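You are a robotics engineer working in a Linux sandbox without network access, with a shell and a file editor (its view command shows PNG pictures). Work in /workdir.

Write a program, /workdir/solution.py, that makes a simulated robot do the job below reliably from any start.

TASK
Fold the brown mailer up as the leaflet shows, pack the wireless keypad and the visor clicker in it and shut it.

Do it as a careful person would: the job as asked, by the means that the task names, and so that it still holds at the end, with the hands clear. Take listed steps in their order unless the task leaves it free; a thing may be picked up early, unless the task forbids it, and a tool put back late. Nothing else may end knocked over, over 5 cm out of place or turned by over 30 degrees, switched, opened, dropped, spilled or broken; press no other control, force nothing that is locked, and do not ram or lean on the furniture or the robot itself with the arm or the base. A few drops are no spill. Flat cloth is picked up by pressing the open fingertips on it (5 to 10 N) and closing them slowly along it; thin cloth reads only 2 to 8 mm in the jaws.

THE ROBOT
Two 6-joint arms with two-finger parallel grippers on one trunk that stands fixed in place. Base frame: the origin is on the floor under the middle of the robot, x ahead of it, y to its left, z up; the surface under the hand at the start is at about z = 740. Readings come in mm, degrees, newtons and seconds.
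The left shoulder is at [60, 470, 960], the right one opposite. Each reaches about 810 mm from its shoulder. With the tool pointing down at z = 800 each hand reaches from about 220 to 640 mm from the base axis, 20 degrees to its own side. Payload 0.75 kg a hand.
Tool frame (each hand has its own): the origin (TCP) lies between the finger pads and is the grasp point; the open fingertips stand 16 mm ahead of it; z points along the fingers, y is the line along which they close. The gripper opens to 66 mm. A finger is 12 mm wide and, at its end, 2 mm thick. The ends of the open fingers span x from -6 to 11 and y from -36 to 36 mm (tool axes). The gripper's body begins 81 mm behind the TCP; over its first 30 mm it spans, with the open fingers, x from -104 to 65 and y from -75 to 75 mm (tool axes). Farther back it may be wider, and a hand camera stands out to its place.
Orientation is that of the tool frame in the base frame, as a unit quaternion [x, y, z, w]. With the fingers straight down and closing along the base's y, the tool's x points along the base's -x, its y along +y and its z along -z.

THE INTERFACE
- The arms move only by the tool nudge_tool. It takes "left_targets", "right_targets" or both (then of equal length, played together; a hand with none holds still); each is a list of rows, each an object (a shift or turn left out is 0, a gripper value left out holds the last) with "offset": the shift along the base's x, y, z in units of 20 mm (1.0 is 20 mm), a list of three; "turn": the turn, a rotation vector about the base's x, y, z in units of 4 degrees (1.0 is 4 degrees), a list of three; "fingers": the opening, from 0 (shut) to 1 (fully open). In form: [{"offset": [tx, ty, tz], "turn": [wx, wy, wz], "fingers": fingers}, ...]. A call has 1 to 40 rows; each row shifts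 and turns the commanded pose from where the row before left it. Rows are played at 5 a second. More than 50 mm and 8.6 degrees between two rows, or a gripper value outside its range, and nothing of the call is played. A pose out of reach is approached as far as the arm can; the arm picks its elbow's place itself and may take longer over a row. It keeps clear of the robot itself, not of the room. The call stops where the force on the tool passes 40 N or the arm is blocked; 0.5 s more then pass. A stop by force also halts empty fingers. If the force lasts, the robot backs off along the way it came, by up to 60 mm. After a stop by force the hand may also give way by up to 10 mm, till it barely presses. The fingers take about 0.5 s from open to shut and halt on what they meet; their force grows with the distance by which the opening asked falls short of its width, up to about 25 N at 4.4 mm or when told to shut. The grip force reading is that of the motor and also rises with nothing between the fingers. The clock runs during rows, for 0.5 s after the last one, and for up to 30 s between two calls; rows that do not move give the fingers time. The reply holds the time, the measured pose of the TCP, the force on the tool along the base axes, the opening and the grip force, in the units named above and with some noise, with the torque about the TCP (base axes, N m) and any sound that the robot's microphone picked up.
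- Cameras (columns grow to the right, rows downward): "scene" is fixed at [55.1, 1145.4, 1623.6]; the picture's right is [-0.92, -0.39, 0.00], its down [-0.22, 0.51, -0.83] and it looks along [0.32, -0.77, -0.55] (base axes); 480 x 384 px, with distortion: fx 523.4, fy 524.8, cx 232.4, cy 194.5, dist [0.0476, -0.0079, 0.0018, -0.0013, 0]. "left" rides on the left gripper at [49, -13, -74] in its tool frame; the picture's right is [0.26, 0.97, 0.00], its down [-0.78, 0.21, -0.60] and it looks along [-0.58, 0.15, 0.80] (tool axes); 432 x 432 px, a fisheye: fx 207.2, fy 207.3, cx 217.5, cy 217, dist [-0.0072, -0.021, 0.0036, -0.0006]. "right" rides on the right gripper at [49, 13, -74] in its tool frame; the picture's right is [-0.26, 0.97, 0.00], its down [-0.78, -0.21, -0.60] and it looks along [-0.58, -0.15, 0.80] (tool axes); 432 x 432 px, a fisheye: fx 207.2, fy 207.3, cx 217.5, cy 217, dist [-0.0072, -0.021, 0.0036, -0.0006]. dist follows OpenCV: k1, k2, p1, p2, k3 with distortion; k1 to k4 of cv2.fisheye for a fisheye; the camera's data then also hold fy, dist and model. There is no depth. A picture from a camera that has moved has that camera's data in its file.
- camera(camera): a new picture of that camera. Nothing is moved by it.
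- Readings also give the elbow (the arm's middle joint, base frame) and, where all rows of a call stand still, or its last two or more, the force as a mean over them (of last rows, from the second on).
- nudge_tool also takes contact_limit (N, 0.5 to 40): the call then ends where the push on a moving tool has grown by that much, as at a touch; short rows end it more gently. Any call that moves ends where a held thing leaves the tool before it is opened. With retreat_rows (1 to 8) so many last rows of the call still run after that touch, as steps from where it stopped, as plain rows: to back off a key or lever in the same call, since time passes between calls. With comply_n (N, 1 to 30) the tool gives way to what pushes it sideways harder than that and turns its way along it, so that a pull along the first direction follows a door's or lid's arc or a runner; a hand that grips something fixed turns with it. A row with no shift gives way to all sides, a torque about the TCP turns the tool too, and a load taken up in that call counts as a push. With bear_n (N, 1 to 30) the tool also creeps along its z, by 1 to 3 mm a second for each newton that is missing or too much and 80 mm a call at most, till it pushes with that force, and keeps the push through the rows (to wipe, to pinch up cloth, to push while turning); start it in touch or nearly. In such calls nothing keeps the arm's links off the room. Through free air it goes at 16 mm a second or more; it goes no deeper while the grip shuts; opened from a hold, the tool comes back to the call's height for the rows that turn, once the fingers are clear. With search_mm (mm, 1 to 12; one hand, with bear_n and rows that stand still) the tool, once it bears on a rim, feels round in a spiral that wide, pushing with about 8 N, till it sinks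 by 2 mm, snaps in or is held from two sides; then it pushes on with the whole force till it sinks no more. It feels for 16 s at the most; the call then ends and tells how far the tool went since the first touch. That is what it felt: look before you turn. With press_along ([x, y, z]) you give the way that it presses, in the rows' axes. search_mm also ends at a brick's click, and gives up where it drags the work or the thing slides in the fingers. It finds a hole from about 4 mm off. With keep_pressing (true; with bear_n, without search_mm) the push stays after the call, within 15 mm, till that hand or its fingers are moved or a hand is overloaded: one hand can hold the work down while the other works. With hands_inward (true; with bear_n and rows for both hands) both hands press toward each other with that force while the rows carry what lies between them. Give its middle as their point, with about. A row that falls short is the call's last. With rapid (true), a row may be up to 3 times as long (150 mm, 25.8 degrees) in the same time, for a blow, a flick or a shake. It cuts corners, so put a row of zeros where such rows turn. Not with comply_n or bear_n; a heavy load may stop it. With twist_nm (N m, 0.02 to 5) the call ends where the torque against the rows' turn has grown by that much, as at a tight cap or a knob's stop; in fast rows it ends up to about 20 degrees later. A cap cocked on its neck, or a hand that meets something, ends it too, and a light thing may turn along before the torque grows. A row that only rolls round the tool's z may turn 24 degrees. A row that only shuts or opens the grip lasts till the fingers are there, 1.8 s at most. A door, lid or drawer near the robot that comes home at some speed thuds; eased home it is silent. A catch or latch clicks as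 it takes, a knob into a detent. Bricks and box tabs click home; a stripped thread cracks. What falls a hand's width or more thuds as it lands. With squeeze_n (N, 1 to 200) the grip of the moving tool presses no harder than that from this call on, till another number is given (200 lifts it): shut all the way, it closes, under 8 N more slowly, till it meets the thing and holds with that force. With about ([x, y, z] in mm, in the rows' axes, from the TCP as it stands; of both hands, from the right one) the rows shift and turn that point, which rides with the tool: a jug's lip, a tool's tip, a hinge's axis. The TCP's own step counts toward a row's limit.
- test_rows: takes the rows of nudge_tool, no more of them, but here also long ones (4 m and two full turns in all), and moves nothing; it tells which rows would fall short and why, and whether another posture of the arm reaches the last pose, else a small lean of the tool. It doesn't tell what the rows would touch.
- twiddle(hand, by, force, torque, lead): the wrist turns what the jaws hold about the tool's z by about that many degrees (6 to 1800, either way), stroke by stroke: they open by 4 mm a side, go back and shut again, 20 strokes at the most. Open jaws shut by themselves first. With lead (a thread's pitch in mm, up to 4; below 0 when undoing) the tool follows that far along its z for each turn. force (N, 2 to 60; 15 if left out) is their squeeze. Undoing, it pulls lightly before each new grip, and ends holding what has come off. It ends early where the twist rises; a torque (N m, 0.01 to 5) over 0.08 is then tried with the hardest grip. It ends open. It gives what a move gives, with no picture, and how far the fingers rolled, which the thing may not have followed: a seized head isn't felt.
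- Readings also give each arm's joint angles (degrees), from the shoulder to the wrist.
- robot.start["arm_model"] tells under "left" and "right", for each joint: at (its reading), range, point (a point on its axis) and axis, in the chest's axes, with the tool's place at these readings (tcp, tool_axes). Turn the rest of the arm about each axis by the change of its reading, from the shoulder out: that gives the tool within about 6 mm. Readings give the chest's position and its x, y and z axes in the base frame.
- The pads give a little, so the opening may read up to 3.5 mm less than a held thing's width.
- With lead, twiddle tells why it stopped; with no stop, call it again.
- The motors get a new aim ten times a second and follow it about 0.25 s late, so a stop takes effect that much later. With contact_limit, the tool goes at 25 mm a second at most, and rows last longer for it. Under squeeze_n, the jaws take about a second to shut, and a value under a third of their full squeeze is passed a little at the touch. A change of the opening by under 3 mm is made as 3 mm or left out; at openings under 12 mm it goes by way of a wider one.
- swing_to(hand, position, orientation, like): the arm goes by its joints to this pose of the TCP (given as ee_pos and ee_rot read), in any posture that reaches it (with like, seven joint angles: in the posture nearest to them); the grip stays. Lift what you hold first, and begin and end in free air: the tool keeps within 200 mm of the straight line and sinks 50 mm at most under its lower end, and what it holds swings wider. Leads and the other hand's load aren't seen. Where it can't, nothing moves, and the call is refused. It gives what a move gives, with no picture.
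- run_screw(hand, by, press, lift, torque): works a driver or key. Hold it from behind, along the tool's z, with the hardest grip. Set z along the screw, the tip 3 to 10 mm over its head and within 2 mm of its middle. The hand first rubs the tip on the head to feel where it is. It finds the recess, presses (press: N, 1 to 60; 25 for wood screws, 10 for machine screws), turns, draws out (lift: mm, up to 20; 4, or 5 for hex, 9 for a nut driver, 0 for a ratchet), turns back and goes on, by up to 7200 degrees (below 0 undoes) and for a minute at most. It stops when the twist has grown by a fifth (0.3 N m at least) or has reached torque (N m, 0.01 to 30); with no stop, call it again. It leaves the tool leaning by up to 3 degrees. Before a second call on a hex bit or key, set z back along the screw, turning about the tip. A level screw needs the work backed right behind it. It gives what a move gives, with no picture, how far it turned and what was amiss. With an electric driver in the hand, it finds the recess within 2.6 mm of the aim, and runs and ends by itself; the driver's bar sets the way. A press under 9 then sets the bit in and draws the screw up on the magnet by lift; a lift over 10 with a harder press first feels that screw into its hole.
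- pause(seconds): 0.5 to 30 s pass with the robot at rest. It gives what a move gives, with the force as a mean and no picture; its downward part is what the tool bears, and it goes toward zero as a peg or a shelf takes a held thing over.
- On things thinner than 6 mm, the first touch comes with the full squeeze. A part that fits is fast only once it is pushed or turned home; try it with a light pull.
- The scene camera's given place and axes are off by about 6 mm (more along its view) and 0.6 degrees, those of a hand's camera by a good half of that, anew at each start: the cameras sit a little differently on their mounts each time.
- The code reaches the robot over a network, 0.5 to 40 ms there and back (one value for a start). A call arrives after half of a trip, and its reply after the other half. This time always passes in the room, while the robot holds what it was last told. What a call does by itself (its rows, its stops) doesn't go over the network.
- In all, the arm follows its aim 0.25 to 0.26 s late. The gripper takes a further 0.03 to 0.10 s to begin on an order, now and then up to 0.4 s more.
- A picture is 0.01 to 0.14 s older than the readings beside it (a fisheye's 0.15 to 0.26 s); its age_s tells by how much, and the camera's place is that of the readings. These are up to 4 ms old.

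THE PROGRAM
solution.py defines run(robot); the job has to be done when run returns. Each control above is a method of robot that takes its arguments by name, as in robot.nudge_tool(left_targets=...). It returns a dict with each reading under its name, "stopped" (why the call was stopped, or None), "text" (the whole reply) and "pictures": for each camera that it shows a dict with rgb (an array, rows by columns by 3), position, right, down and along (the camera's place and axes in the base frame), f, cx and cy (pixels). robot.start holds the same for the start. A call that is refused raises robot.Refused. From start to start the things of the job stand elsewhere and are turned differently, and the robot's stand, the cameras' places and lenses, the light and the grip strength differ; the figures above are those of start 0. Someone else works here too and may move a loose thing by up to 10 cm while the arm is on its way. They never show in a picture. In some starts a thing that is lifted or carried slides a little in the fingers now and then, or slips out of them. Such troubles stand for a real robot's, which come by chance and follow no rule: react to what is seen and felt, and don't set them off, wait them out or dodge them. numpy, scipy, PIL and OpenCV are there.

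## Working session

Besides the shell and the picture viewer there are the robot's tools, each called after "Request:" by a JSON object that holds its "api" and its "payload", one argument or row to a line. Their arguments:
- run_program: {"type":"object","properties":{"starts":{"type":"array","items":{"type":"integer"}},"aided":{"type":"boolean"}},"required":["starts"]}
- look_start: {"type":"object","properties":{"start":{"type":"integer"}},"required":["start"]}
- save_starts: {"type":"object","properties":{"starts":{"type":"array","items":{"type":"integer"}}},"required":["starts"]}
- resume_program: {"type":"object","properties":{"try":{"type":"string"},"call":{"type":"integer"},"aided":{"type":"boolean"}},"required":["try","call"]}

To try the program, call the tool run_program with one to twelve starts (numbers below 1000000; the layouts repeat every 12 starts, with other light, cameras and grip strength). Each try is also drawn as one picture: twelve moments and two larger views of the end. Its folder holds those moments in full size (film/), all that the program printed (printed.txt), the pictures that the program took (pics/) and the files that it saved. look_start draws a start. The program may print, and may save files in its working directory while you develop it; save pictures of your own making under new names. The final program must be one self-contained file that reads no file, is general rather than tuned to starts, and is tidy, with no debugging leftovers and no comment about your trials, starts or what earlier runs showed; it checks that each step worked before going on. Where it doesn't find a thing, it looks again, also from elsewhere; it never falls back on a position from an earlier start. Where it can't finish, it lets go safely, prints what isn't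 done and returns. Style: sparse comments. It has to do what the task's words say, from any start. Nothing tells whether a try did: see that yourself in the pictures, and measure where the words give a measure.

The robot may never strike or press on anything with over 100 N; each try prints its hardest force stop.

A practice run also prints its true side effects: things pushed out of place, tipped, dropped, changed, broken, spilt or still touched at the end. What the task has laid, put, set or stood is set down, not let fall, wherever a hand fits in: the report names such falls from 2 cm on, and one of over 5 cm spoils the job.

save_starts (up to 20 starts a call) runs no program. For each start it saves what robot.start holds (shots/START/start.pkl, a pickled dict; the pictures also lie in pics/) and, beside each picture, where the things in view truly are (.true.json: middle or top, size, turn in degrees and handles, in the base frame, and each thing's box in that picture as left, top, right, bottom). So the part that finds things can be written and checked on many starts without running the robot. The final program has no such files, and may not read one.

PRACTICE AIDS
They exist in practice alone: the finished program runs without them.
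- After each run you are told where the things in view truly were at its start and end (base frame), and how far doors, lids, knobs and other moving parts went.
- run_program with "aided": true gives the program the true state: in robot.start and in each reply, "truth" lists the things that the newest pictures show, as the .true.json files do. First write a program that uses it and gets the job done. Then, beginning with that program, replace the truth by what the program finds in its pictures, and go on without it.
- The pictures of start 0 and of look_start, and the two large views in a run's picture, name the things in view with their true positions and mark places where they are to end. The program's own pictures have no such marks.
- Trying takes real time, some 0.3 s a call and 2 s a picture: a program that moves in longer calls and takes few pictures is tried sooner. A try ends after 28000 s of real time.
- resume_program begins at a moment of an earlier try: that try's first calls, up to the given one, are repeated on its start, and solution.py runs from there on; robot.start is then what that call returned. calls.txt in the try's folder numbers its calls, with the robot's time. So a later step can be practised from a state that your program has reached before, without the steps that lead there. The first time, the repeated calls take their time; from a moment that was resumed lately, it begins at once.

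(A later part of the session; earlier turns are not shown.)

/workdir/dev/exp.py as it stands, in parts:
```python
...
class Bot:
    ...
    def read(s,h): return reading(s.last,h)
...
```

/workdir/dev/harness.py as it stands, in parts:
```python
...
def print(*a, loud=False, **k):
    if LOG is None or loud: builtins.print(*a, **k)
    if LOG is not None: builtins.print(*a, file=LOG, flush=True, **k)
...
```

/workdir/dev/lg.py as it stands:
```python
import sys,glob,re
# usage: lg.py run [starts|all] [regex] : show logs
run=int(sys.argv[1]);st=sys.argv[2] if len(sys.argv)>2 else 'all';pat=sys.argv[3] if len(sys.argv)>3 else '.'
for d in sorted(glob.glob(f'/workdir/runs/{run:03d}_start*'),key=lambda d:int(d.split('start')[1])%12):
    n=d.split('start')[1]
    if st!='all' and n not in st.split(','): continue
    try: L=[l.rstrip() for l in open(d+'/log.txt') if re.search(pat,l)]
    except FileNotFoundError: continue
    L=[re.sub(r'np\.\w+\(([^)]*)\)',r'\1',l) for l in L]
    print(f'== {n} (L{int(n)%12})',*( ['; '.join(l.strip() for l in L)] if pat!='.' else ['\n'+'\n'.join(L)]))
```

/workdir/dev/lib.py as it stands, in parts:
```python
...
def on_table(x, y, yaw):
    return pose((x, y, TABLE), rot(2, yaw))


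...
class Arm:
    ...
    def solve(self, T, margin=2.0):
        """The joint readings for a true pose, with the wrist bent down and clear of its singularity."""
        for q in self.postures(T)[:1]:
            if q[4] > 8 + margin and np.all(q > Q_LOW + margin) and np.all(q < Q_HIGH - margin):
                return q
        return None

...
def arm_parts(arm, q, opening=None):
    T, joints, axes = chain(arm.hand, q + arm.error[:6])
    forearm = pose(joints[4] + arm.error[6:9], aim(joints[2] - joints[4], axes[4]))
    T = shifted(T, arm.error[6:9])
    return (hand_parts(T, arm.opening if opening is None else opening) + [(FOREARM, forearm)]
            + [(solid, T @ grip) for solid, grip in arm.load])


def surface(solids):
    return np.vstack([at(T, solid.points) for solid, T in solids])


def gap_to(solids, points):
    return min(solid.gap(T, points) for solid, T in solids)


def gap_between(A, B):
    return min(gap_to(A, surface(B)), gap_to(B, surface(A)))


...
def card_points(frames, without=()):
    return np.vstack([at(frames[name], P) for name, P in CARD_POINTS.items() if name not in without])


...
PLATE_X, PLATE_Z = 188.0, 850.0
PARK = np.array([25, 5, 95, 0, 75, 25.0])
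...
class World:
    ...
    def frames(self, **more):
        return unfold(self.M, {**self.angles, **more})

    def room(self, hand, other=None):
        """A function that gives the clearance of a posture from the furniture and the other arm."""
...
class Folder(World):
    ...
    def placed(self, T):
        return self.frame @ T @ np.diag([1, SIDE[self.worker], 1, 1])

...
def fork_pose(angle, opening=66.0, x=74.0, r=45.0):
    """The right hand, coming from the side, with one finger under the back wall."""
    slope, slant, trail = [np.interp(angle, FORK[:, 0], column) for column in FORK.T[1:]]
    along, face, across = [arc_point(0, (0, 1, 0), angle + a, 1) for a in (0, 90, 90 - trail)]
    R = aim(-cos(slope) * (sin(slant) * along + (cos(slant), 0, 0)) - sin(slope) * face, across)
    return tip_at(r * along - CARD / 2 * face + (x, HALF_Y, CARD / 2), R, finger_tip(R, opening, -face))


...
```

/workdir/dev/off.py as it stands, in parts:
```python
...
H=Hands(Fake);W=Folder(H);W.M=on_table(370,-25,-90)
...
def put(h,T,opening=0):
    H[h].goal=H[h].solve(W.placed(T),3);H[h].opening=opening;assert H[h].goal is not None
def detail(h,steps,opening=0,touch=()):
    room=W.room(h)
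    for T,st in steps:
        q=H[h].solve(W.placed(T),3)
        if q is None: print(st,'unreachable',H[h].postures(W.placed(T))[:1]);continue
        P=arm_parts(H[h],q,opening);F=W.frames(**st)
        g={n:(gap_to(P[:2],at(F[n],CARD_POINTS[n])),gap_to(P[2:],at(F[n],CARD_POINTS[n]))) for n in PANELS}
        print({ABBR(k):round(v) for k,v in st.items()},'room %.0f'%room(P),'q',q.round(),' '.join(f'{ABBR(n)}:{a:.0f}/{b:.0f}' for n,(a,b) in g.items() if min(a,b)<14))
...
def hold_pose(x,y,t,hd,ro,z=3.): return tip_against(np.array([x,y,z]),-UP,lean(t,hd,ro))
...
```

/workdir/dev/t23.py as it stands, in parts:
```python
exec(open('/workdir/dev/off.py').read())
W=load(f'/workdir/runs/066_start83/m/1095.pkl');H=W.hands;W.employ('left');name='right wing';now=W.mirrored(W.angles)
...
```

```bash
cd /workdir && python3 dev/lg.py 74 all 'Trying|stays where|leant|FAILED|CRASH' | cut -c1-700; echo; for s in 96 97 98 99 100 101 102 103 104 105 106 107; do echo "== $s"; sed -n '/MARK 5 /,/MARK 6 /p' runs/074_start$s/log.txt | grep -E "curl:|curl_side:|u5:|close:|S[0-9]+:" | sed -e 's/box=[^ ]* //' -e 's/| saw.*//' -e 's/aim.*F /F /' | cut -c1-130; done
```

```text
== 96 (L0) Trying to raise the back wall: the back wall does not stay up; [1037] ODD the left wrist leant on something, up to 5 N
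== 97 (L1) Trying to raise the back wall: the back wall does not stay up; Trying to raise the back wall: the back wall does not stay up
== 98 (L2) Trying to raise the back wall: the back wall does not stay up; Trying to raise the back wall: the back wall does not stay up
== 99 (L3) Trying to raise the back wall: the back wall does not stay up; Trying to raise the back wall: a hand is blocked; Trying to roll the right side wall in: the right side wall does not lock
== 100 (L4) Trying to raise the back wall: a hand is blocked; Trying to raise the back wall: a hand is blocked; Trying to raise the back wall: the back wall does not stay up; Trying to roll the right side wall in: the right side wall does not lift; Trying to roll the left side wall in: the left side wall does not lift
== 101 (L5) Trying to raise the back wall: the back wall does not stay up; Trying to raise the back wall: the back wall does not stay up; Trying to roll the right side wall in: the right side wall does not lift; Trying to roll the left side wall in: the left side wall does not lift; [1351] ODD the left wrist leant on something, up to 8 N; [1356] ODD the left wrist leant on something, up to 6 N
== 102 (L6) Trying to raise the back wall: the back wall does not stay up; Trying to raise the back wall: the back wall does not stay up; Trying to roll the right side wall in: the right side wall does not lift; Trying to roll the right side wall in: the right side wall does not lift
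== 103 (L7) Trying to raise the back wall: the back wall does not stay up; Trying to raise the back wall: the back wall does not stay up; Trying to roll the right side wall in: the right side wall does not lift; Trying to roll the right side wall in: the right side wall does not lift; Trying to roll the right side wall in: the right side wall does not lock; The mailer stays where it is: the hands cannot slide the mailer; Trying to roll the right side wall in: the right arm cannot reach; The mailer stays where it is: the hands cannot slide the mailer; Trying to roll the right side wall in: the right arm cannot reach; The mailer stays where it is: the hands cannot slide the mailer; Trying to r
== 104 (L8) Trying to raise the back wall: the back wall does not stay up; Trying to raise the back wall: the back wall does not stay up; Trying to roll the right side wall in: the right side wall does not lift
== 105 (L9) Trying to bring the mailer within reach: a hand is blocked; Trying to raise the back wall: the back wall does not stay up; Trying to raise the back wall: the back wall does not stay up; Trying to raise the back wall: the right arm cannot reach; Trying to roll the right side wall in: the right side wall does not lift; Trying to pack the clicker: the clicker is not to be seen; Trying to pack the clicker: the clicker is not to be seen; Trying to pack the clicker: the clicker is not to be seen; Trying to pack the clicker: the clicker is not to be seen; Trying to pack the clicker: the clicker is not to be seen; Trying to pack the clicker: the clicker is not to be seen; FAILED step 9 p
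== 106 (L10) Trying to raise the back wall: the back wall does not stay up; Trying to raise the back wall: the back wall does not stay up; Trying to roll the right side wall in: the right side wall does not lift
== 107 (L11) Trying to raise the back wall: the back wall does not stay up; Trying to raise the back wall: the back wall does not stay up; Trying to fold the tuck: the left hand has no room; [1113] ODD the left wrist leant on something, up to 10 N; head pan, tilt: [-4.2, 55.9]; [1118] ODD the left wrist leant on something, up to 7 N; head pan, tilt: [-4.2, 55.9]; CRASH AssertionError('box tipped') in ['attempt', 'shut', 'close', 'check_wings', 'see']; FAILED step 14 shut the lid at call 1188 t 1979

== 96
[604] curl: front=86 Rbe=86 Rinner=10 Router=81 Rtop=68 | r tip [82.2 -2.9 71.3] F [-0.6 -2.3  7.8] w 0.0
[619] curl_side: back=62 Rbe=83 Rinner=2 Router=51 Rtop=41 
[643] u5: back=90 Rbe=90 Rfe=90 Rinner=47 Router=89 Rtop=98 | r tip [70.1 -7.9 27.2] F [ 3.1 -1.9  2.6] w 37.4
[647] close: back=85 Lbe=75 Ltop=0 Rinner=110 Router=90 Rtop=70 | r tip [85.7 -8.4 26.7] F [-7.4  4.1  0.1] w 9.0
[652] S10: back=87 front=87 Lbe=74 Rinner=100 Rtop=80 | r tip [85.4 -8.4 18. ] F [-3.   2.5 11.4] w 9.1
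== 97
[631] curl: Rbe=91 Rinner=10 Router=84 Rtop=64 | r tip [79.4 -4.2 70.2] F [-2.7 -1.   8.1] w 0.0
[646] curl_side: back=59 Rbe=82 Rinner=2 Router=51 Rtop=38 
[666] u5: back=86 front=86 Lbe=80 Lfe=85 Rbe=90 Rinner=47 Router=90 Rtop=96 | r tip [67.9 -6.3 29.4] F [ 3.9 -2.4  3. ] w 36.4
[670] close: back=84 Lbe=71 Louter=1 Rinner=92 Rtop=76 | r tip [81.7 -8.4 29.6] F [-8.3  3.9  0. ] w 16.5
[675] close: Lbe=68 Louter=0 Rinner=111 Rtop=69 | r tip [83.4 -8.9 19.5] F [-2.2  0.9  6.5] w 8.7
[680] S10: back=86 front=87 Rinner=100 Rtop=80 | r tip [83.  -9.  17.5] F [ 0.5  0.3 15.6] w 9.2
== 98
[597] curl: Rbe=87 Rfe=88 Rinner=11 Router=81 Rtop=64 | r tip [80.3 -2.9 71.6] F [-4.   0.9  7.2] w 0.0
[612] curl_side: back=59 Rbe=84 Rfe=86 Rinner=2 Router=51 Rtop=38 
[636] u5: back=84 Lbe=80 Rbe=90 Rfe=90 Rinner=55 Router=90 Rtop=91 | r tip [70.3 -8.3 26.5] F [ 3.9 -2.7  3. ] w 37.0
[642] close: back=83 front=87 Lbe=77 Rinner=110 Rtop=70 | r tip [84.8 -7.2 24.9] F [-1.8  0.8  0. ] w 8.6
[647] S10: Rinner=103 Rtop=78 | r tip [84.7 -6.8 13.9] F [ 1.9 -1.  12.5] w 9.4
[653] S15: back=85 Rinner=101 Rtop=80 | r tip [84.2 -6.9 13. ] F [ 4.6 -2.4 22.2] w 9.0
== 99
[723] curl: front=86 Rbe=89 Rinner=10 Router=82 Rtop=64 | r tip [80.8 -2.9 71.2] F [-3.8  2.9  6.7] w 0.0
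[738] curl_side: back=59 Rbe=83 Rinner=2 Router=51 Rtop=38 
[760] u5: back=84 Lbe=77 Rbe=90 Rfe=90 Rinner=54 Router=90 Rtop=89 | r tip [69.6 -7.1 29.2] F [ 5.2 -2.6  3.5] w 36.8
[766] close: back=82 Lbe=71 Rinner=114 Rtop=66 | r tip [ 88.9 -10.   26.3] F [ 2.1 -1.5 -0.9] w 8.8
[771] S10: back=83 Lfe=83 Rinner=106 Rtop=74 | r tip [ 89.  -10.3  15. ] F [-5.3  2.7 11.8] w 9.4
[777] S15: Rinner=103 Rtop=77 | r tip [88.9 -9.9 11.9] F [ 2.3 -0.4 19.6] w 9.0
[783] S200:  | r tip [88.7 -9.8 11.9] F [-7.7  6.   8.2] w 8.6
[836] close: back=88 Lbe=68 Rinner=103 Rtop=78 | r tip [84.6 -6.5 30.4] F [-6.6  4.1 -0.5] w 8.4
[841] S10: back=87 front=88 Lbe=67 Rinner=100 Rtop=80 | r tip [83.9 -5.3 19.6] F [-2.5  2.1 11.3] w 9.0
== 100
[893] curl: Rfe=89 Rinner=30 Router=83 Rtop=46 | r tip [80.  -2.3 73.7] F [-2.2 -0.   8.1] w 0.0
[908] curl_side: back=56 Rbe=84 Rfe=87 Rinner=14 Router=51 Rtop=26 
[930] u5: back=86 Lbe=80 lid=0 Rbe=90 Rfe=90 Rinner=46 Router=90 Rtop=98 tuck=0 | r tip [69.1 -6.4 28.7] F [ 4.6 -3.1  2.8] w 37.5
[934] close: back=85 front=86 Lbe=73 Lfe=83 Rinner=110 Rtop=70 | r tip [85.6 -8.6 27.3] F [-8.1  4.8  0.1] w 8.7
[939] S10: back=86 front=87 Lbe=72 Rinner=101 Rtop=80 | r tip [85.8 -8.5 18.8] F [-0.7  2.1 12.6] w 9.3
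== 101
[738] curl: front=88 Rbe=90 Rfe=89 Rinner=10 Router=83 Rtop=63 | r tip [81.5 -1.9 71.4] F [-1.7  0.9  7.2] w 0.0
[753] curl_side: back=59 Rbe=85 Rfe=87 Rinner=2 Router=51 Rtop=38 
[781] u5: back=84 Lbe=77 lid=0 Rbe=89 Rfe=89 Rinner=56 Router=89 Rtop=92 | r tip [ 71.3 -10.8  26.8] F [ 3.7 -2.6  2.7] w 37.1
[785] close: TILT 1 back=82 front=86 Lbe=72 Lfe=83 Louter=1 Ltop=0 Rbe=90 Rfe=90 Rinner=112 Router=90 Rtop=68 | r tip [87.  -7.1 2
[790] S10: back=83 Lbe=71 Louter=0 Rinner=104 Rtop=76 | r tip [87.5 -7.3 17.9] F [-2.4  1.6 12.2] w 9.2
[796] S15: Rinner=101 Rtop=80 | r tip [87.8 -7.6 16.1] F [ 7.6 -2.7 19.9] w 9.0
== 102
[859] curl: front=85 Rbe=90 Rfe=89 Rinner=7 Router=85 Rtop=61 | r tip [82.4 -0.5 69.7] F [-3.2  2.2  5.1] w 0.0
[874] curl_side: Rbe=83 Rfe=88 Rinner=2 Router=50 Rtop=35 
[898] u5: back=84 Lbe=80 Rbe=89 Rfe=89 Rinner=54 Router=89 Rtop=90 | r tip [68.9 -5.9 28.9] F [ 3.  -2.5  2.6] w 37.2
[902] close: Lbe=74 Rbe=90 Rfe=90 Rinner=111 Router=90 Rtop=69 | r tip [85.1 -7.8 25.5] F [-7.   4.5 -0.2] w 8.7
[907] S10: back=86 front=87 Lbe=73 Rinner=100 Rtop=80 | r tip [85.1 -7.2 16.9] F [-0.2  0.4 11.6] w 9.3
== 103
[862] curl: front=87 Rbe=91 Rfe=89 Rinner=3 Router=86 Rtop=56 | r tip [85.9 -0.6 69.6] F [-0.8 -0.5  7.2] w 0.0
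[877] curl_side: Rbe=86 Rfe=88 Rinner=2 Router=51 Rtop=30 
[903] u5: back=83 Lbe=79 Lfe=82 Rbe=90 Rfe=90 Rinner=73 Router=90 Rtop=72 | r tip [68.4 -9.5 28.7] F [ 4.4 -2.5  2.7] w 38.0
[909] close: back=82 front=86 Lbe=72 Rinner=113 Rtop=67 | r tip [87.2 -9.1 26. ] F [ 0.9 -1.3 -0.1] w 8.6
[914] S10: Rinner=111 Rtop=69 | r tip [87.9 -9.4 15.1] F [-4.4  3.  10.7] w 9.4
[920] S15: Rinner=110 Rtop=70 | r tip [87.7 -9.8  8.4] F [ 4.  -0.4 16.7] w 9.2
[926] S200:  | r tip [ 87.6 -10.2   8.4] F [-6.2  4.3  6.8] w 8.6
== 104
[777] curl: back=57 Louter=0 Rfe=88 Rinner=37 Router=81 Rtop=49 | r tip [81.9 -2.8 71.1] F [-3.8  2.6  7.5] w 0.0
[792] curl_side: back=58 Rbe=81 Rfe=87 Rinner=19 Router=50 Rtop=29 
[817] u5: back=84 Lbe=80 Rbe=90 Rfe=90 Rinner=53 Router=90 Rtop=91 | r tip [68.5 -7.4 29.6] F [ 3.8 -3.   2.9] w 38.9
[821] close: front=86 Lbe=70 Louter=1 Rinner=113 Rtop=67 | r tip [ 87.4 -11.1  25.8] F [-8.2  5.4  0. ] w 8.6
[826] S10: back=87 front=87 Lbe=69 Louter=0 Rinner=100 Rtop=80 | r tip [ 88.  -11.5  21.2] F [-0.7  1.6 15.1] w 9.2
== 105
[776] curl: Rbe=90 Rfe=89 Rinner=11 Router=83 Rtop=64 | r tip [78.9 -2.5 70.7] F [-3.1 -2.7  8.1] w 0.0
[791] curl_side: back=60 Rbe=81 Rfe=87 Rinner=2 Router=50 Rtop=39 
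[817] u5: back=84 Lbe=79 Rbe=90 Rfe=90 Rinner=53 Router=90 Rtop=91 | r tip [68.  -6.2 30.3] F [ 2.7 -1.9  2.9] w 37.4
[823] close: back=82 Lbe=71 Rinner=111 Rtop=69 | r tip [84.1 -6.5 28.9] F [-5.7  4.8  2.6] w 8.8
[828] S10: back=83 Rinner=102 Rtop=78 | r tip [83.5 -6.2 18.4] F [-0.2  1.5 14.3] w 9.2
[834] S15: back=85 Rinner=101 Rtop=80 | r tip [82.9 -6.1 17.4] F [ 4.4 -2.5 24.3] w 8.8
== 106
[902] curl: front=88 Rbe=91 Rfe=89 Rinner=7 Router=84 Rtop=63 | r tip [82.9 -3.3 69.6] F [-3.8  0.7  7.6] w 0.0
[917] curl_side: Rbe=84 Rfe=87 Rinner=2 Router=51 Rtop=37 
[938] u5: back=84 Lbe=81 Rbe=89 Rfe=90 Rinner=55 Router=90 Rtop=91 | r tip [68.9 -8.4 28.5] F [ 3.3 -2.6  3. ] w 37.3
[944] close: back=83 Lbe=75 Lfe=84 Rbe=90 Rinner=107 Rtop=73 | r tip [89.7 -8.  26.2] F [ 1.8 -1.7 -0.1] w 8.9
[949] S10: Rinner=100 Rtop=80 | r tip [91.3 -9.  14.4] F [-1.6 -0.2 11.3] w 9.6
== 107
[590] curl: front=88 Rbe=92 Rfe=89 Rinner=12 Router=85 Rtop=62 | r tip [79.1 -2.  70.4] F [-2.8 -0.5  9.8] w 0.0
[605] curl_side: back=59 Rbe=85 Rfe=86 Rinner=3 Router=51 Rtop=38 
[627] u5: back=84 Lbe=78 Lfe=83 Rbe=90 Rfe=90 Rinner=54 Router=90 Rtop=91 | r tip [70.1 -7.  27.2] F [ 3.7 -2.5  3. ] w 37.0
[633] close: back=83 front=87 Lbe=76 lid=0 Rinner=110 Rtop=70 | r tip [84.4 -8.8 25. ] F [-8.3  4.5  0.2] w 8.9
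[638] S10: Rinner=103 Rtop=77 | r tip [85.  -9.4 14.5] F [ 1.6  0.6 13.3] w 9.2
[644] S15: back=85 Rinner=101 Rtop=80 | r tip [84.8 -8.9 11.8] F [ 6.5 -3.3 20.6] w 9.2
```

```bash
cd /workdir && for s in 99 100 105; do echo "== $s"; sed -n '/MARK 1 /,/MARK 2 /p' runs/074_start$s/log.txt | cut -c1-210; done; grep -n "back_wall>wait" runs/074_start96/forces.txt runs/072_start84/forces.txt runs/072_start89/forces.txt | cut -c1-200; git -C /workdir log 2>/dev/null | head -3; diff /tmp/src_072/l_fold.py src/l_fold.py | head -80
```

```text
== 99
MARK 1 call 235 t 361 cpu 30
[247] back_wall: box=369,11,-93 | saw  0.68  
  hook z -0.3 in -0.4 up -10.5 6.0
[266] lift: box=369,9,-94 back=6 lid=-2 | saw back=6 Rbe=0 0.65  
[291] back_wall: box=368,8,-95 back=68 front=1 lid=-1 Rbe=6 Rwing=-1 tuck=-2 | saw back=69 Rbe=7 0.74  
Trying to raise the back wall: the back wall does not stay up
   ^ at 293 ['back_wall']
[296] failed:  | r tip [224.7 -41.2 211.6] aim [225.2 -39.6 211.9] F [ 0.7 -0.3 -0.5] w 66.0
[302] recover: tuck=-1 | saw back=68 Rbe=8 0.79  
[310] recover:  | saw back=67 Rbe=7 0.77  
slide [-70. -10.   3.] [125.   0.   3.] (0, 0)
  slid [array([-0.9,  1.9, -0.5]), array([-0.7, -0.1, -0.4])]
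[349] move_to: box=368,13,-91 back=66 | saw  0.73  
[364] back_wall: box=369,11,-91 | saw  0.75  
  [375] ODD stopped in row 9 (left hand): the force on the tool passed its limit at 40 N (the readings are from after the stop); the commanded pose is now the measured one
Trying to raise the back wall: a hand is blocked
   ^ at 375 ['back_wall', 'go', 'run', 'send', 'play', 'lose_track']
[378] failed: box=368,10,-92 back=115 Rbe=3 | r tip [74.3 22.6 42.4] aim [74.3 22.6 42.4] F [ 2.4 -1.8  2.5] w 30.0
[387] recover: box=342,14,-108 back=76 lid=0 Rbe=6 Rwing=1 | saw back=76 Rbe=5 0.64  
[399] recover: box=340,14,-109 back=75 | saw back=68 Rbe=8 0.81  
slide [-70. -10.   3.] [125.   0.   3.] (0, 0)
  slid [array([ 4.3,  1.3, -0.4]), array([-0.8, -0.3, -0.6])]
[433] move_to: box=370,14,-93 back=65 | saw  0.74  
[445] back_wall: box=371,13,-93 | saw  0.76  
  [456] ODD stopped in row 5 (right hand): the held thing left the tool; the commanded pose is now the measured one
[468] back_wall: box=367,11,-95 back=68 lid=-1 Rwing=-1 | saw back=68 Rbe=8 0.75  
MARK 2 call 470 t 706 cpu 50
== 100
MARK 1 call 190 t 320 cpu 31
[207] back_wall: box=383,-24,-91 | saw  0.69  
  hook z 1.1 in -1.6 up -16.0 6.0
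[227] lift: box=382,-26,-93 back=4 lid=-2 | saw back=4 Rbe=-1 0.66  
  hook z 1.1 in -2.0 up -3.8 6.0
[244] lift: box=382,-26,-94 back=7 front=1 lid=-1 Rtop=0 | saw back=5 Rbe=0 0.64  
  hook z 1.3 in -2.3 up -5.7 6.0
  [258] ODD stopped in row 5 (left hand): the force on the tool passed its limit at 40 N (the readings are from after the stop); the commanded pose is now the measured one
Trying to raise the back wall: a hand is blocked
   ^ at 258 ['back_wall', 'lift', 'hook', 'go', 'run', 'send', 'play', 'lose_track']
[261] failed: box=383,-26,-94 back=9 Rbe=7 Rwing=-3 | r tip [97.6 75.3 51.3] aim [97.6 75.3 51.3] F [ 10.  -11.8   0.1] w 66.0
[270] recover:  | saw back=10 Rbe=9 0.74  
[281] recover:  | saw back=9 Rbe=6 0.81  
[293] back_wall:  | saw  0.65  
  [309] ODD stopped in row 9 (left hand): the force on the tool passed its limit at 40 N (the readings are from after the stop); the commanded pose is now the measured one
Trying to raise the back wall: a hand is blocked
   ^ at 309 ['back_wall', 'go', 'run', 'send', 'play', 'lose_track']
[312] failed: box=368,-23,-98 back=95 lid=0 Rwing=-2 Rtop=1 tuck=-1 | r tip [72.6 18.9 40. ] aim [72.6 18.9 40. ] F [ 1.7 -1.   1.3] w 30.4
[321] recover: box=334,-11,-113 back=67 lid=2 Rwing=-1 | saw back=65 Rbe=11 0.73  
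[334] recover: box=327,-11,-118 back=66 Ltop=0 lid=1 | saw back=52 Rbe=9 0.77  
slide [-125.    0.    3.] [ 70. -10.   3.] (0, 0)
  slid [array([-2.2, -1. ,  1.1]), array([ 0.5, -0.3, -0.2])]
[372] move_to: box=370,-17,-101 back=50 Ltop=1 lid=0 | saw  0.83  
slide [-125.    0.    3.] [125.   0.   3.] (0, 0)
  slid [array([-3.2, -0.8, -0.3]), array([-0.1, -1.5, -0.2])]
[412] move_to: box=381,-22,-91 back=49 | saw  0.80  
[425] back_wall: box=382,-24,-91 | saw  0.75  
  [435] ODD stopped in row 5 (right hand): the held thing left the tool; the commanded pose is now the measured one
[447] back_wall: box=378,-29,-94 back=65 Rwing=-4 | saw back=66 Rbe=10 0.71  
Trying to raise the back wall: the back wall does not stay up
   ^ at 449 ['back_wall']
[452] failed:  | r tip [223.  -29.6 207.7] aim [222.  -28.5 212. ] F [-0.2 -0.2 -2.2] w 65.7
[458] recover:  | saw back=66 Rbe=10 0.79  
[467] recover:  | saw back=65 Rbe=8 0.82  
[482] back_wall: box=379,-31,-93 back=64 | saw  0.71  
  [490] ODD stopped in row 5 (right hand): the held thing left the tool; the commanded pose is now the measured one
[502] back_wall: box=376,-32,-95 back=66 lid=-1 | saw back=67 Rbe=10 0.70  
MARK 2 call 504 t 773 cpu 54
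== 105
MARK 1 call 198 t 321 cpu 34
[211] back_wall: box=390,-26,-91 | saw  0.70  
  hook z -1.1 in -1.3 up -1.4 6.0
[231] lift: box=390,-27,-92 back=6 lid=-2 | saw back=5 Rbe=-1 0.70  
  hook z -1.2 in -1.7 up -4.8 6.0
[252] lift: box=390,-28,-93 back=8 front=1 Ltop=0 lid=-1 Rbe=6 Rwing=-1 | saw back=6 Rbe=5 0.71  
[277] back_wall: box=390,-29,-94 back=69 tuck=-2 | saw back=67 Rbe=6 0.73  
Trying to raise the back wall: the back wall does not stay up
   ^ at 279 ['back_wall']
[282] failed: back=68 | r tip [224.  -39.2 210.8] aim [225.1 -37.8 211.9] F [-0.6  3.8 -0.8] w 65.6
[288] recover: tuck=-1 | saw back=67 Rbe=7 0.80  
[296] recover:  | saw back=67 Rbe=5 0.81  
[310] back_wall: box=390,-30,-93 | saw  0.73  
[328] back_wall: box=389,-30,-94 back=69 | saw back=68 Rbe=6 0.74  
Trying to raise the back wall: the back wall does not stay up
   ^ at 330 ['back_wall']
[333] failed: back=68 | r tip [226.  -37.9 210. ] aim [225.8 -38.3 211.9] F [-2.2  4.6 -0.5] w 66.0
[339] recover:  | saw back=68 Rbe=6 0.78  
[347] recover:  | saw back=67 Rbe=5 0.81  
[360] back_wall: box=390,-31,-94 | saw  0.74  
  [367] ODD stopped in row 5 (right hand): the held thing left the tool; the commanded pose is now the measured one
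Trying to raise the back wall: the right arm cannot reach
   ^ at 369 ['back_wall', 'go', 'joint_path']
[372] failed: box=390,-32,-95 back=117 lid=-2 Rbe=3 | r tip [74.6 34.7 36.2] aim [74.4 36.7 42.8] F [-3.6 11.2 -6.7] w 9.5
[381] recover: TILT 1 box=376,-24,-98 back=75 Lfe=1 Louter=1 lid=0 Rbe=8 Rwing=2 | saw back=75 Rbe=9 0.66 OFF Router=6/0 
[393] recover: box=371,-23,-100 | saw back=68 Rbe=7 0.83  
slide [-125.    0.    3.] [125.   0.   3.] (0, 0)
  slid [array([-3.2,  1.1,  0.1]), array([-0.8,  0.7, -0.6])]
[430] move_to: box=387,-24,-92 back=67 Louter=0 Ltop=1 Rwing=1 | saw  0.82  
MARK 2 call 430 t 646 cpu 46
runs/074_start96/forces.txt:211:272 431 pause  [353.5 -70.9 758.1] F [-3.6  4.1 25. ] 26 w 0.0 | [373.8 -99.8 782.4] F [10.6  4.6 -0.5] 12 w 31.8 play>attempt>back_wall>wait>wait
runs/074_start96/forces.txt:212:273 436 pause  [353.3 -71.1 758.1] F [-3.9  4.  25.4] 26 w 0.0 | [ 373.3 -100.1  782.2] F [10.4  3.3  0.2] 11 w 31.8 play>attempt>back_wall>wait>wait
runs/074_start96/forces.txt:244:321 507 pause  [354.1 -73.3 758.2] F [-2.6 -0.2 23.6] 24 w 0.0 | [ 372.3 -101.3  781.6] F [13.3  4.1 -1.4] 14 w 32.3 play>attempt>back_wall>wait>wait
runs/074_start96/forces.txt:245:322 511 pause  [353.8 -73.5 758.2] F [-1.9  0.3 24.4] 24 w 0.0 | [ 371.9 -101.6  781.6] F [11.7  1.7 -1.4] 12 w 32.3 play>attempt>back_wall>wait>wait
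runs/072_start84/forces.txt:239:306 474 pause  [347.5 -71.8 756.7] F [-0.2 -0.5 23.7] 24 w 0.0 | [353.6 -96.9 776.6] F [ 9.   3.8 -3.1] 10 w 31.1 play>attempt>back_wall>wait>wait
runs/072_start84/forces.txt:240:307 478 pause  [347.3 -71.9 756.7] F [-0.1  0.4 24.5] 25 w 0.0 | [353.2 -97.1 776.7] F [ 8.7  2.9 -1.6] 9 w 31.1 play>attempt>back_wall>wait>wait
runs/072_start89/forces.txt:186:242 377 pause  [340.  -84.5 757.4] F [-2.6 -0.3 22.9] 23 w 0.0 | [ 386.9 -111.1  777.5] F [9.1 3.8 0. ] 10 w 30.7 play>attempt>back_wall>wait>wait
runs/072_start89/forces.txt:187:243 382 pause  [339.9 -84.6 757.4] F [-1.4  0.1 23.3] 23 w 0.0 | [ 386.6 -111.3  777.6] F [7.5 3.  0. ] 8 w 30.7 play>attempt>back_wall>wait>wait
13c13
<         self.bending, self.done = (), set()
---
>         self.bending, self.done, self.strokes = (), set(), Counter()
18a19,22
>     def stays(self, name, good, least):
>         """Whether a crease keeps enough of its bend; less will do once it has had three strokes."""
>         return self.angle(name) >= (good if self.strokes[self.named(name)] < 3 else least)
> 
24c28
<             if self.astray(self.spot):
---
>             if self.astray(self.spot) and self.angle("lid") < 13:
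71,72c75,76
<         if self.angle("back") < 64:
<             self.hold(53, -33, 45, 89, 38)
---
>         if not self.stays("back", 70, 60):
>             self.hold(55, -30, 43, 70, 0)
75a80
>             self.strokes["back"] += 1
92c97
<         if self.angle("back") < 64:
---
>         if not self.stays("back", 70, 60):
112c117
<         if self.angle("front") < 78:
---
>         if not self.stays("front", 88, 76):
116c121,122
<             forth, back = np.linspace(self.angle("front"), 160, 22), np.arange(160, 69, -10)
---
>             self.strokes["front"] += 1
>             forth, back = np.linspace(max(self.angle("front"), 20), 160, 22), np.arange(160, 69, -10)
124c130
<         if self.angle("front") < 78:
---
>         if not self.stays("front", 88, 76):
135a142,144
>         def plan(*change):
>             return [(shifted(push(first, *change), back - 7 * face(first)), {})] + [(push(a, *change), {name: a}) for a in (first, 50, 100, 142)]
> 
137,139c146,148
<         change = self.choose(hand, stances((0, -8, -16, 8, -24), (0, -10, 10), (0, -20, 20, -45)),
<                              lambda *c: [(push(a, *c), {name: a}) for a in (first, 50, 100, 142)], 0.0, [name], 1.0)
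<         self.reach(hand, shifted(push(first, *change), -7 * face(first)), np.array([18, 0, 28]) - 3 * face(first))
---
>         back = np.array([18, 0, 28]) - 3 * face(first)
>         change = self.choose(hand, stances((0, -8, -16, 8, -24), (0, -10, 10), (0, -20, 20, -45)), plan, 0.0, [name], 1.0)
>         self.reach(hand, shifted(push(first, *change), -7 * face(first)), back)
211c220,221
<         self.go(hand, [shifted(ear_press_pose(a, R), sunk) for a in np.linspace(first, 85.5, 8)], 4, [-f * UP for f in np.linspace(6, 9, 8)])
---
>         forces = np.linspace(6, 9 + 2.5 * min(self.strokes[self.worker + " inner"], 2), 8)
>         self.go(hand, [shifted(ear_press_pose(a, R), sunk) for a in np.linspace(first, 85.5, 8)], 4, [-f * UP for f in forces])
222c232
<             rows = [(a, top, inner - 14, 12 + 0.8 * (90 - a), slack) for a, slack in zip(np.linspace(rise, 90, 7), (12, 2, 0, 0, -1, -2, -3))]
---
>             rows = [(a, top, inner - 14, 12 + 0.45 * (90 - a), slack) for a, slack in zip(np.linspace(rise, 90, 7), (12, 2, 0, 0, -1, -2, -3))]
227a238
>         self.angles.update(self.mirrored(side_angles((90, 72, 108))))
246c257
<         for share, squeeze in ((0.4, 10), (0.7, 15), (1, 200)):
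---
>         for share, squeeze in ((0.4, 10), (0.7, 15), (0.7, 200)):
249c260
<                 self.go(hand, [shifted(T, share * (7 - at(T, TIP)[2]) * UP)], 3, [(-2, 0, -min(squeeze, 22))])
---
>                 self.go(hand, [shifted(T, share * (7 - at(T, TIP)[2]) * UP)], 3, [(-2, 0, -min(squeeze, 17))])
280a292
>             self.strokes[hand + " inner"] += 1
284c296,297
<             self.angles.update(self.mirrored(side_angles((90, 82, 98) if H.clicks > clicks else (90, 72, 108))))
---
>             if H.clicks > clicks:
>                 self.angles.update(self.mirrored(side_angles((90, 82, 98))))
```

```bash
cd /workdir && cat > dev/t26.py <<'E'
exec(open('/workdir/dev/off.py').read())
W.M=on_table(388,-22,-91)
for hp in ((55,-30,43,70,0),(53,-33,45,89,38),(55,-30,50,70,0),(55,-36,50,70,0),(55,-36,50,60,0),(55,-36,55,60,0),(55,-40,55,50,0)):
    print(hp);H['right'].goal=PARK;T=hold_pose(*hp)
    detail('left',[(T,{'back':a}) for a in (0,115,123,130)],0,['floor'])
    if H['left'].solve(W.placed(T),3) is None: continue
    put('left',T);room=W.room('right')
    print('  fork room',[round(room(arm_parts(H['right'],H['right'].solve(W.placed(fork_pose(a,o))),o))) for a,o in ((0,66),(40,66),(70,66),(90,9),(112,9),(120,30),(130,30))])
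E
timeout 100 python3 dev/t26.py; cat runs/073*/log.txt | cut -c1-200 | head -60
```

```text
(55, -30, 43, 70, 0)
{'back': 0} room 23 q [ 72.  55.  72. -58.  39.  93.] floor:3/30 front:11/25
{'back': 115} room 23 q [ 72.  55.  72. -58.  39.  93.] floor:3/30 front:11/25 lid:30/8 tuck:30/-4
{'back': 123} room 23 q [ 72.  55.  72. -58.  39.  93.] floor:3/30 front:11/25 lid:30/10 tuck:30/-14
{'back': 130} room 23 q [ 72.  55.  72. -58.  39.  93.] floor:3/30 front:11/25 lid:27/13 tuck:30/-16
  fork room [7, 15, 20, 21, 21, 21, 21]
(53, -33, 45, 89, 38)
{'back': 0} room 9 q [ 75.  63.  55. -52.  59.  62.] floor:2/30 front:8/30
{'back': 115} room 9 q [ 75.  63.  55. -52.  59.  62.] floor:2/30 front:8/30
{'back': 123} room 9 q [ 75.  63.  55. -52.  59.  62.] floor:2/30 front:8/30
{'back': 130} room 9 q [ 75.  63.  55. -52.  59.  62.] floor:2/30 front:8/30 lid:27/10 tuck:30/8
  fork room [7, 15, 20, 21, 21, 19, 9]
(55, -30, 50, 70, 0)
{'back': 0} room 9 q [ 74.  55.  75. -73.  40. 108.] floor:3/30 front:9/15
{'back': 115} room 9 q [ 74.  55.  75. -73.  40. 108.] floor:3/30 front:9/15 tuck:30/9
{'back': 123} room 9 q [ 74.  55.  75. -73.  40. 108.] floor:3/30 front:9/15 tuck:30/-13
{'back': 130} room 9 q [ 74.  55.  75. -73.  40. 108.] floor:3/30 front:9/15 tuck:30/-13
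  fork room [7, 15, 20, 21, 21, 21, 21]
(55, -36, 50, 70, 0)
{'back': 0} room 4 q [ 74.  55.  76. -73.  40. 109.] floor:2/30 front:7/15
{'back': 115} room 4 q [ 74.  55.  76. -73.  40. 109.] floor:2/30 front:7/15 tuck:30/13
{'back': 123} room 4 q [ 74.  55.  76. -73.  40. 109.] floor:2/30 front:7/15 tuck:30/-8
{'back': 130} room 4 q [ 74.  55.  76. -73.  40. 109.] floor:2/30 front:7/15 tuck:30/-15
  fork room [7, 15, 20, 21, 21, 21, 21]
(55, -36, 50, 60, 0)
{'back': 0} room 11 q [ 72.  52.  83. -84.  30. 113.] floor:2/30 front:7/15
{'back': 115} room 11 q [ 72.  52.  83. -84.  30. 113.] floor:2/30 front:7/15 tuck:30/9
{'back': 123} room 11 q [ 72.  52.  83. -84.  30. 113.] floor:2/30 front:7/15 tuck:30/-10
{'back': 130} room 11 q [ 72.  52.  83. -84.  30. 113.] floor:2/30 front:7/15 tuck:30/-14
  fork room [7, 15, 20, 21, 21, 21, 21]
(55, -36, 55, 60, 0)
{'back': 0} room -4 q [ 73.  53.  85. -97.  33. 125.] floor:2/27 front:6/7
{'back': 115} room -4 q [ 73.  53.  85. -97.  33. 125.] floor:2/27 front:6/7
{'back': 123} room -4 q [ 73.  53.  85. -97.  33. 125.] floor:2/27 front:6/7 tuck:30/-3
{'back': 130} room -4 q [ 73.  53.  85. -97.  33. 125.] floor:2/27 front:6/7 tuck:30/-14
  fork room [7, 15, 20, 21, 21, 21, 21]
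(55, -40, 55, 50, 0)
{'back': 0} room 2 q [  70.   50.   91. -116.   26.  136.] floor:3/27 front:5/7
{'back': 115} room 2 q [  70.   50.   91. -116.   26.  136.] floor:3/27 front:5/7
{'back': 123} room 2 q [  70.   50.   91. -116.   26.  136.] floor:3/27 front:5/7 tuck:30/-3
{'back': 130} room 2 q [  70.   50.   91. -116.   26.  136.] floor:3/27 front:5/7 lid:30/14 tuck:30/-14
  fork room [7, 15, 20, 21, 21, 21, 21]
/workdir/runs/073_start93
[184] run: box=387,-21,-91 Rtop=1 | saw  0.70  
[209] run: box=387,-22,-92 | saw  0.79  
(55, -30, 43, 70, 0) holder z 6.0 | holder [-0.  -0.3] hook 57.0 | holder [ 0.4 -0.3] hook 56.7 box [1. 0.] -1.0
[226] run: box=387,-23,-91 | saw  0.72  
[246] run: box=387,-23,-92 | saw  0.80  
(55, -30, 43, 89, 38) holder z 5.4 | holder [ 0.  -0.1] hook 57.6 | holder [ 0.  -0.3] hook 57.3 box [ 0. -0.] -1.0
[258] run: box=388,-24,-91 | saw  0.70  
[283] run: box=388,-26,-92 Rbe=1 | saw  0.78  
(55, -30, 43, 70, 20) holder z 5.7 | holder [ 0.2 -0.3] hook 57.2 | holder [ 0.3 -0.5] hook 56.8 box [2. 0.] -1.0
[301] run: box=389,-26,-92 | saw  0.72  
[326] run: box=384,-24,-93 Rbe=0 | saw  0.79  
(53, -33, 45, 89, 38) holder z 5.4 | holder [-2.9  5.4] hook 52.7 | holder [-3.1  5.9] hook 51.6 box [-1.8 -5.1] -1.0
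[340] run: box=385,-25,-92 | saw  0.71  
[365] run: box=384,-25,-93 | saw  0.78  
(55, -30, 43, 89, 0) holder z 6.2 | holder [-0.  -1.1] hook 56.5 | holder [ 0.  -1.3] hook 56.1 box [ 0. -1.] -1.0
[382] run: box=385,-28,-92 | saw  0.70  
[405] run: box=385,-29,-93 | saw  0.77  
(55, -30, 43, 70, -25) holder z 5.7 | holder [ 0.3 -0.6] hook 56.8 | holder [ 0.3 -0.6] hook 56.6 box [1. 0.] -1.0
```

```bash
cd /workdir && cat > dev/t26.py <<'E'
exec(open('/workdir/dev/off.py').read())
out=[]
spots=[(388,-22,-91),(370,8,-91),(378,-40,-89)]
FORKS={}
for s in spots:
    W.M=on_table(*s);H['left'].goal=PARK
    FORKS[s]=[arm_parts(H['right'],H['right'].solve(W.placed(fork_pose(a,o))),o) for a,o in ((112,9),(122,30),(130,30))]
def ev(hp,s):
    W.M=on_table(*s);q=H['left'].solve(W.placed(hold_pose(*hp)),3)
    if q is None: return -99,-99,-99
    P=arm_parts(H['left'],q,0);S=surface(P)
    plate=np.maximum(S[:,0]-PLATE_X,S[:,2]-PLATE_Z).min()
    card=min(gap_to(P[2:7],card_points(W.frames(back=a))) for a in (120,130))
    return round(plate),round(card),round(min(gap_between(P,F) for F in FORKS[s]))
for x,y,t,hd,ro in product((50,62),(-22,-34,-44),(30,36,42,48,56),(60,75,90,105),(-30,0,15,30,150,180,210)):
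    hp=(x,y,t,hd,ro);e=ev(hp,spots[0])
    if min(e)>3: out.append((min(e),hp,e,[ev(hp,s) for s in spots[1:]]))
for o in sorted(out,reverse=True)[:40]: print(*o)
E
timeout 500 python3 dev/t26.py
```

```text
7 (62, -44, 42, 90, 30) (13, 7, 9) [(6, 7, 9), (-99, -99, -99)]
4 (62, -44, 48, 60, 30) (8, 4, 30) [(0, 4, 30), (2, 4, 30)]
```

```bash
cd /workdir; for r in 069 070 071 072; do ls -d runs/${r}_* | wc -l; grep -h -A1 "if .*back.*:$" runs/${r}_*/solution.py | grep "self.hold(" | sort | uniq -c; done; python3 dev/lg.py 72 all 'back wall|slipped' | cut -c1-400;  python3 dev/lg.py 71 all 'back wall|slipped|leant' | cut -c1-400
```

```text
1
      1             self.hold(55, -30, 43, 89, 38)
1
      1             self.hold(55, -30, 43, 89, 38)
1
      1             self.hold(55, -30, 43, 89, 38)
12
     12             self.hold(53, -33, 45, 89, 38)
== 84 (L0) 
== 85 (L1) 
== 86 (L2) Trying to raise the back wall: the mailer has slipped; Trying to raise the back wall: the mailer has slipped
== 87 (L3) 
== 88 (L4) Trying to raise the back wall: the right arm cannot reach
== 89 (L5) 
== 90 (L6) 
== 91 (L7) Trying to raise the back wall: the mailer has slipped; Trying to raise the back wall: the mailer has slipped; Trying to raise the back wall: the mailer has slipped
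== 92 (L8) Trying to raise the back wall: the mailer has slipped; Trying to raise the back wall: the back wall does not stay up; Trying to raise the back wall: a hand is blocked
== 93 (L9) Trying to raise the back wall: the mailer has slipped; Trying to raise the back wall: the mailer has slipped; Trying to raise the back wall: the mailer has slipped; Trying to raise the back wall: the mailer has slipped; Trying to raise the back wall: the mailer has slipped; Trying to raise the back wall: the mailer has slipped; FAILED step 2 raise the back wall at call 760 t 1011
== 94 (L10) Trying to raise the back wall: the mailer has slipped
== 95 (L11) 
== 81 (L9) 
```

```bash
cd /workdir && ls runs | sed 's/_.*//' | sort | uniq -c | awk '$1>3' | tail -5 | tr '\n' ' '; for r in 066 067 068; do echo; echo RUN $r;  grep -h -A1 "if .*back.*:$" runs/${r}_*/solution.py | grep "self.hold(" | sort | uniq -c; done; for d in runs/06[5-9]_* runs/07[01]_* ; do echo "$d: $(sed -n '/MARK 1 /,/MARK 2 /p' $d/log.txt | grep -E 'choose|Trying|back_wall: .*back=|lift:|ODD' | sed -e 's/| saw.*//' -e 's/\[[0-9]*\] //' -e 's/Trying to raise the back wall//' -e 's/ [RL][a-z]*=[-0-9]*//g' -e 's/ \(lid\|tuck\|front\)=[-0-9]*//g' | tr '\n' ';' | cut -c1-330)"; done | tail -18; cat dev/e15.py
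```

```text
     12 053      12 055      12 066      12 072      12 074 
RUN 066
     12             self.hold(55, -30, 43, 89, 38)

RUN 067
      1             self.hold(55, -30, 43, 89, 38)

RUN 068
      1             self.hold(55, -30, 43, 89, 38)
runs/065_start12: 
runs/066_start72: lift: box=380,-26,-93 back=5 ;back_wall: back=75 ;
runs/066_start73: lift: box=393,-38,-95 back=5 ;: the mailer has slipped;lift: back=8 ;back_wall: box=391,-37,-94 back=76 ;
runs/066_start74: lift: box=402,-31,-95 back=8 ;back_wall: box=401,-30,-95 back=75 ;
runs/066_start75: lift: box=372,5,-93 back=6 ;back_wall: box=372,4,-93 back=76 ;
runs/066_start76: lift: box=383,-24,-92 back=6 ;  ODD stopped in row 5 (right hand): the held thing left the tool; the commanded pose is now the measured one;back_wall: box=380,-25,-93 back=75 ;
runs/066_start77: lift: box=387,-26,-92 back=7 ;  ODD stopped in row 3 (right hand): the held thing left the tool; the commanded pose is now the measured one;back_wall: box=387,-27,-92 back=76 ;
runs/066_start78: lift: box=380,-29,-93 back=7 ;  ODD stopped in row 3 (right hand): the held thing left the tool; the commanded pose is now the measured one;back_wall: box=380,-30,-94 back=75 ;
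runs/066_start79: lift: box=388,-27,-92 back=7 ;  ODD stopped in row 9 (left hand): the force on the tool passed its limit at 40 N (the readings are from after the stop); the commanded pose is now the measured one;: a hand is blocked;: the right hand finds no free way;back_wall: back=76 ;
runs/066_start80: lift: box=388,-14,-93 back=7 ;  ODD stopped in row 4 (right hand): the held thing left the tool; the commanded pose is now the measured one;back_wall: box=388,-15,-94 back=73 ;
runs/066_start81: lift: box=387,-22,-92 back=8 ;back_wall: box=386,-22,-92 back=76 ;
runs/066_start82: lift: box=398,-34,-94 back=8 ;  ODD stopped in row 3 (right hand): the held thing left the tool; the commanded pose is now the measured one;back_wall: box=389,-32,-97 back=76 ;
runs/066_start83: lift: box=374,-24,-90 back=6 ;back_wall: box=373,-24,-89 back=76 ;
runs/067_start81: 
runs/068_start81: 
runs/069_start81: 
runs/070_start81: 
runs/071_start81: 
def run(robot):
    R,H,W=begin(robot,'/workdir/runs/072_start93/m/167.pkl')
    crease,way,length,top,stance,_=BACK_HOOK; way=np.array(way,float); hand='right'
    for st in [(55,-30,43,70,0),(55,-30,43,89,38),(55,-30,43,70,20),(53,-33,45,89,38),(55,-30,43,89,0),(55,-30,43,70,-25)]:
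        try:
            W.begin(hand,'back')
            W.bear('left',tip_against(np.array([st[0],st[1],CARD]),-UP,lean(*st[2:])),19)
            W.see(); M0=R.M()
            W.reach(hand, hook_pose(crease, way, stance, 0, length + 4, 7), 35 * UP, 66.0)
            down = 6 * UP * H.touch(hand, most=14)
            z = max(W.fingertip(hand, way)[2], -4)
            toward = (W.fingertip('left', way) - W.fingertip(hand, way)) * (1, 1, 0)
            skew = toward / abs(toward @ way) + way
            a0=W.fingertip('left',way); out=[]
            W.go(hand, [hook_pose(crease, way, stance, 0, r, z) for r in (length + 1, length - 2)], 2, [-down - 3 * way, -down + 15 * (skew - way)], brace=0.4)
            out.append((W.fingertip('left',way)-a0,W.fingertip(hand,way)-crease))
            H.wait(2)
            out.append((W.fingertip('left',way)-a0,W.fingertip(hand,way)-crease))
            W.go(hand,[hook_pose(crease, way, stance, 0, length+8, 5),hook_pose(crease, way, stance, 0, length+8, 45)],brace=1.0)
            W.let_go('left'); W.see(); D=inv(M0)@R.M()
            print(st,'holder z',a0[2].round(1),*[f'| holder {a[:2]} hook {b[1]:.1f}' for a,b in out],'box',D[:2,3],round(heading(D[:,0]),1),loud=True)
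        except Trouble as e:
            print(st,e,loud=True); W.recover()sed: can't read runs/065_start12/log.txt: No such file or directory
sed: can't read runs/067_start81/log.txt: No such file or directory
```

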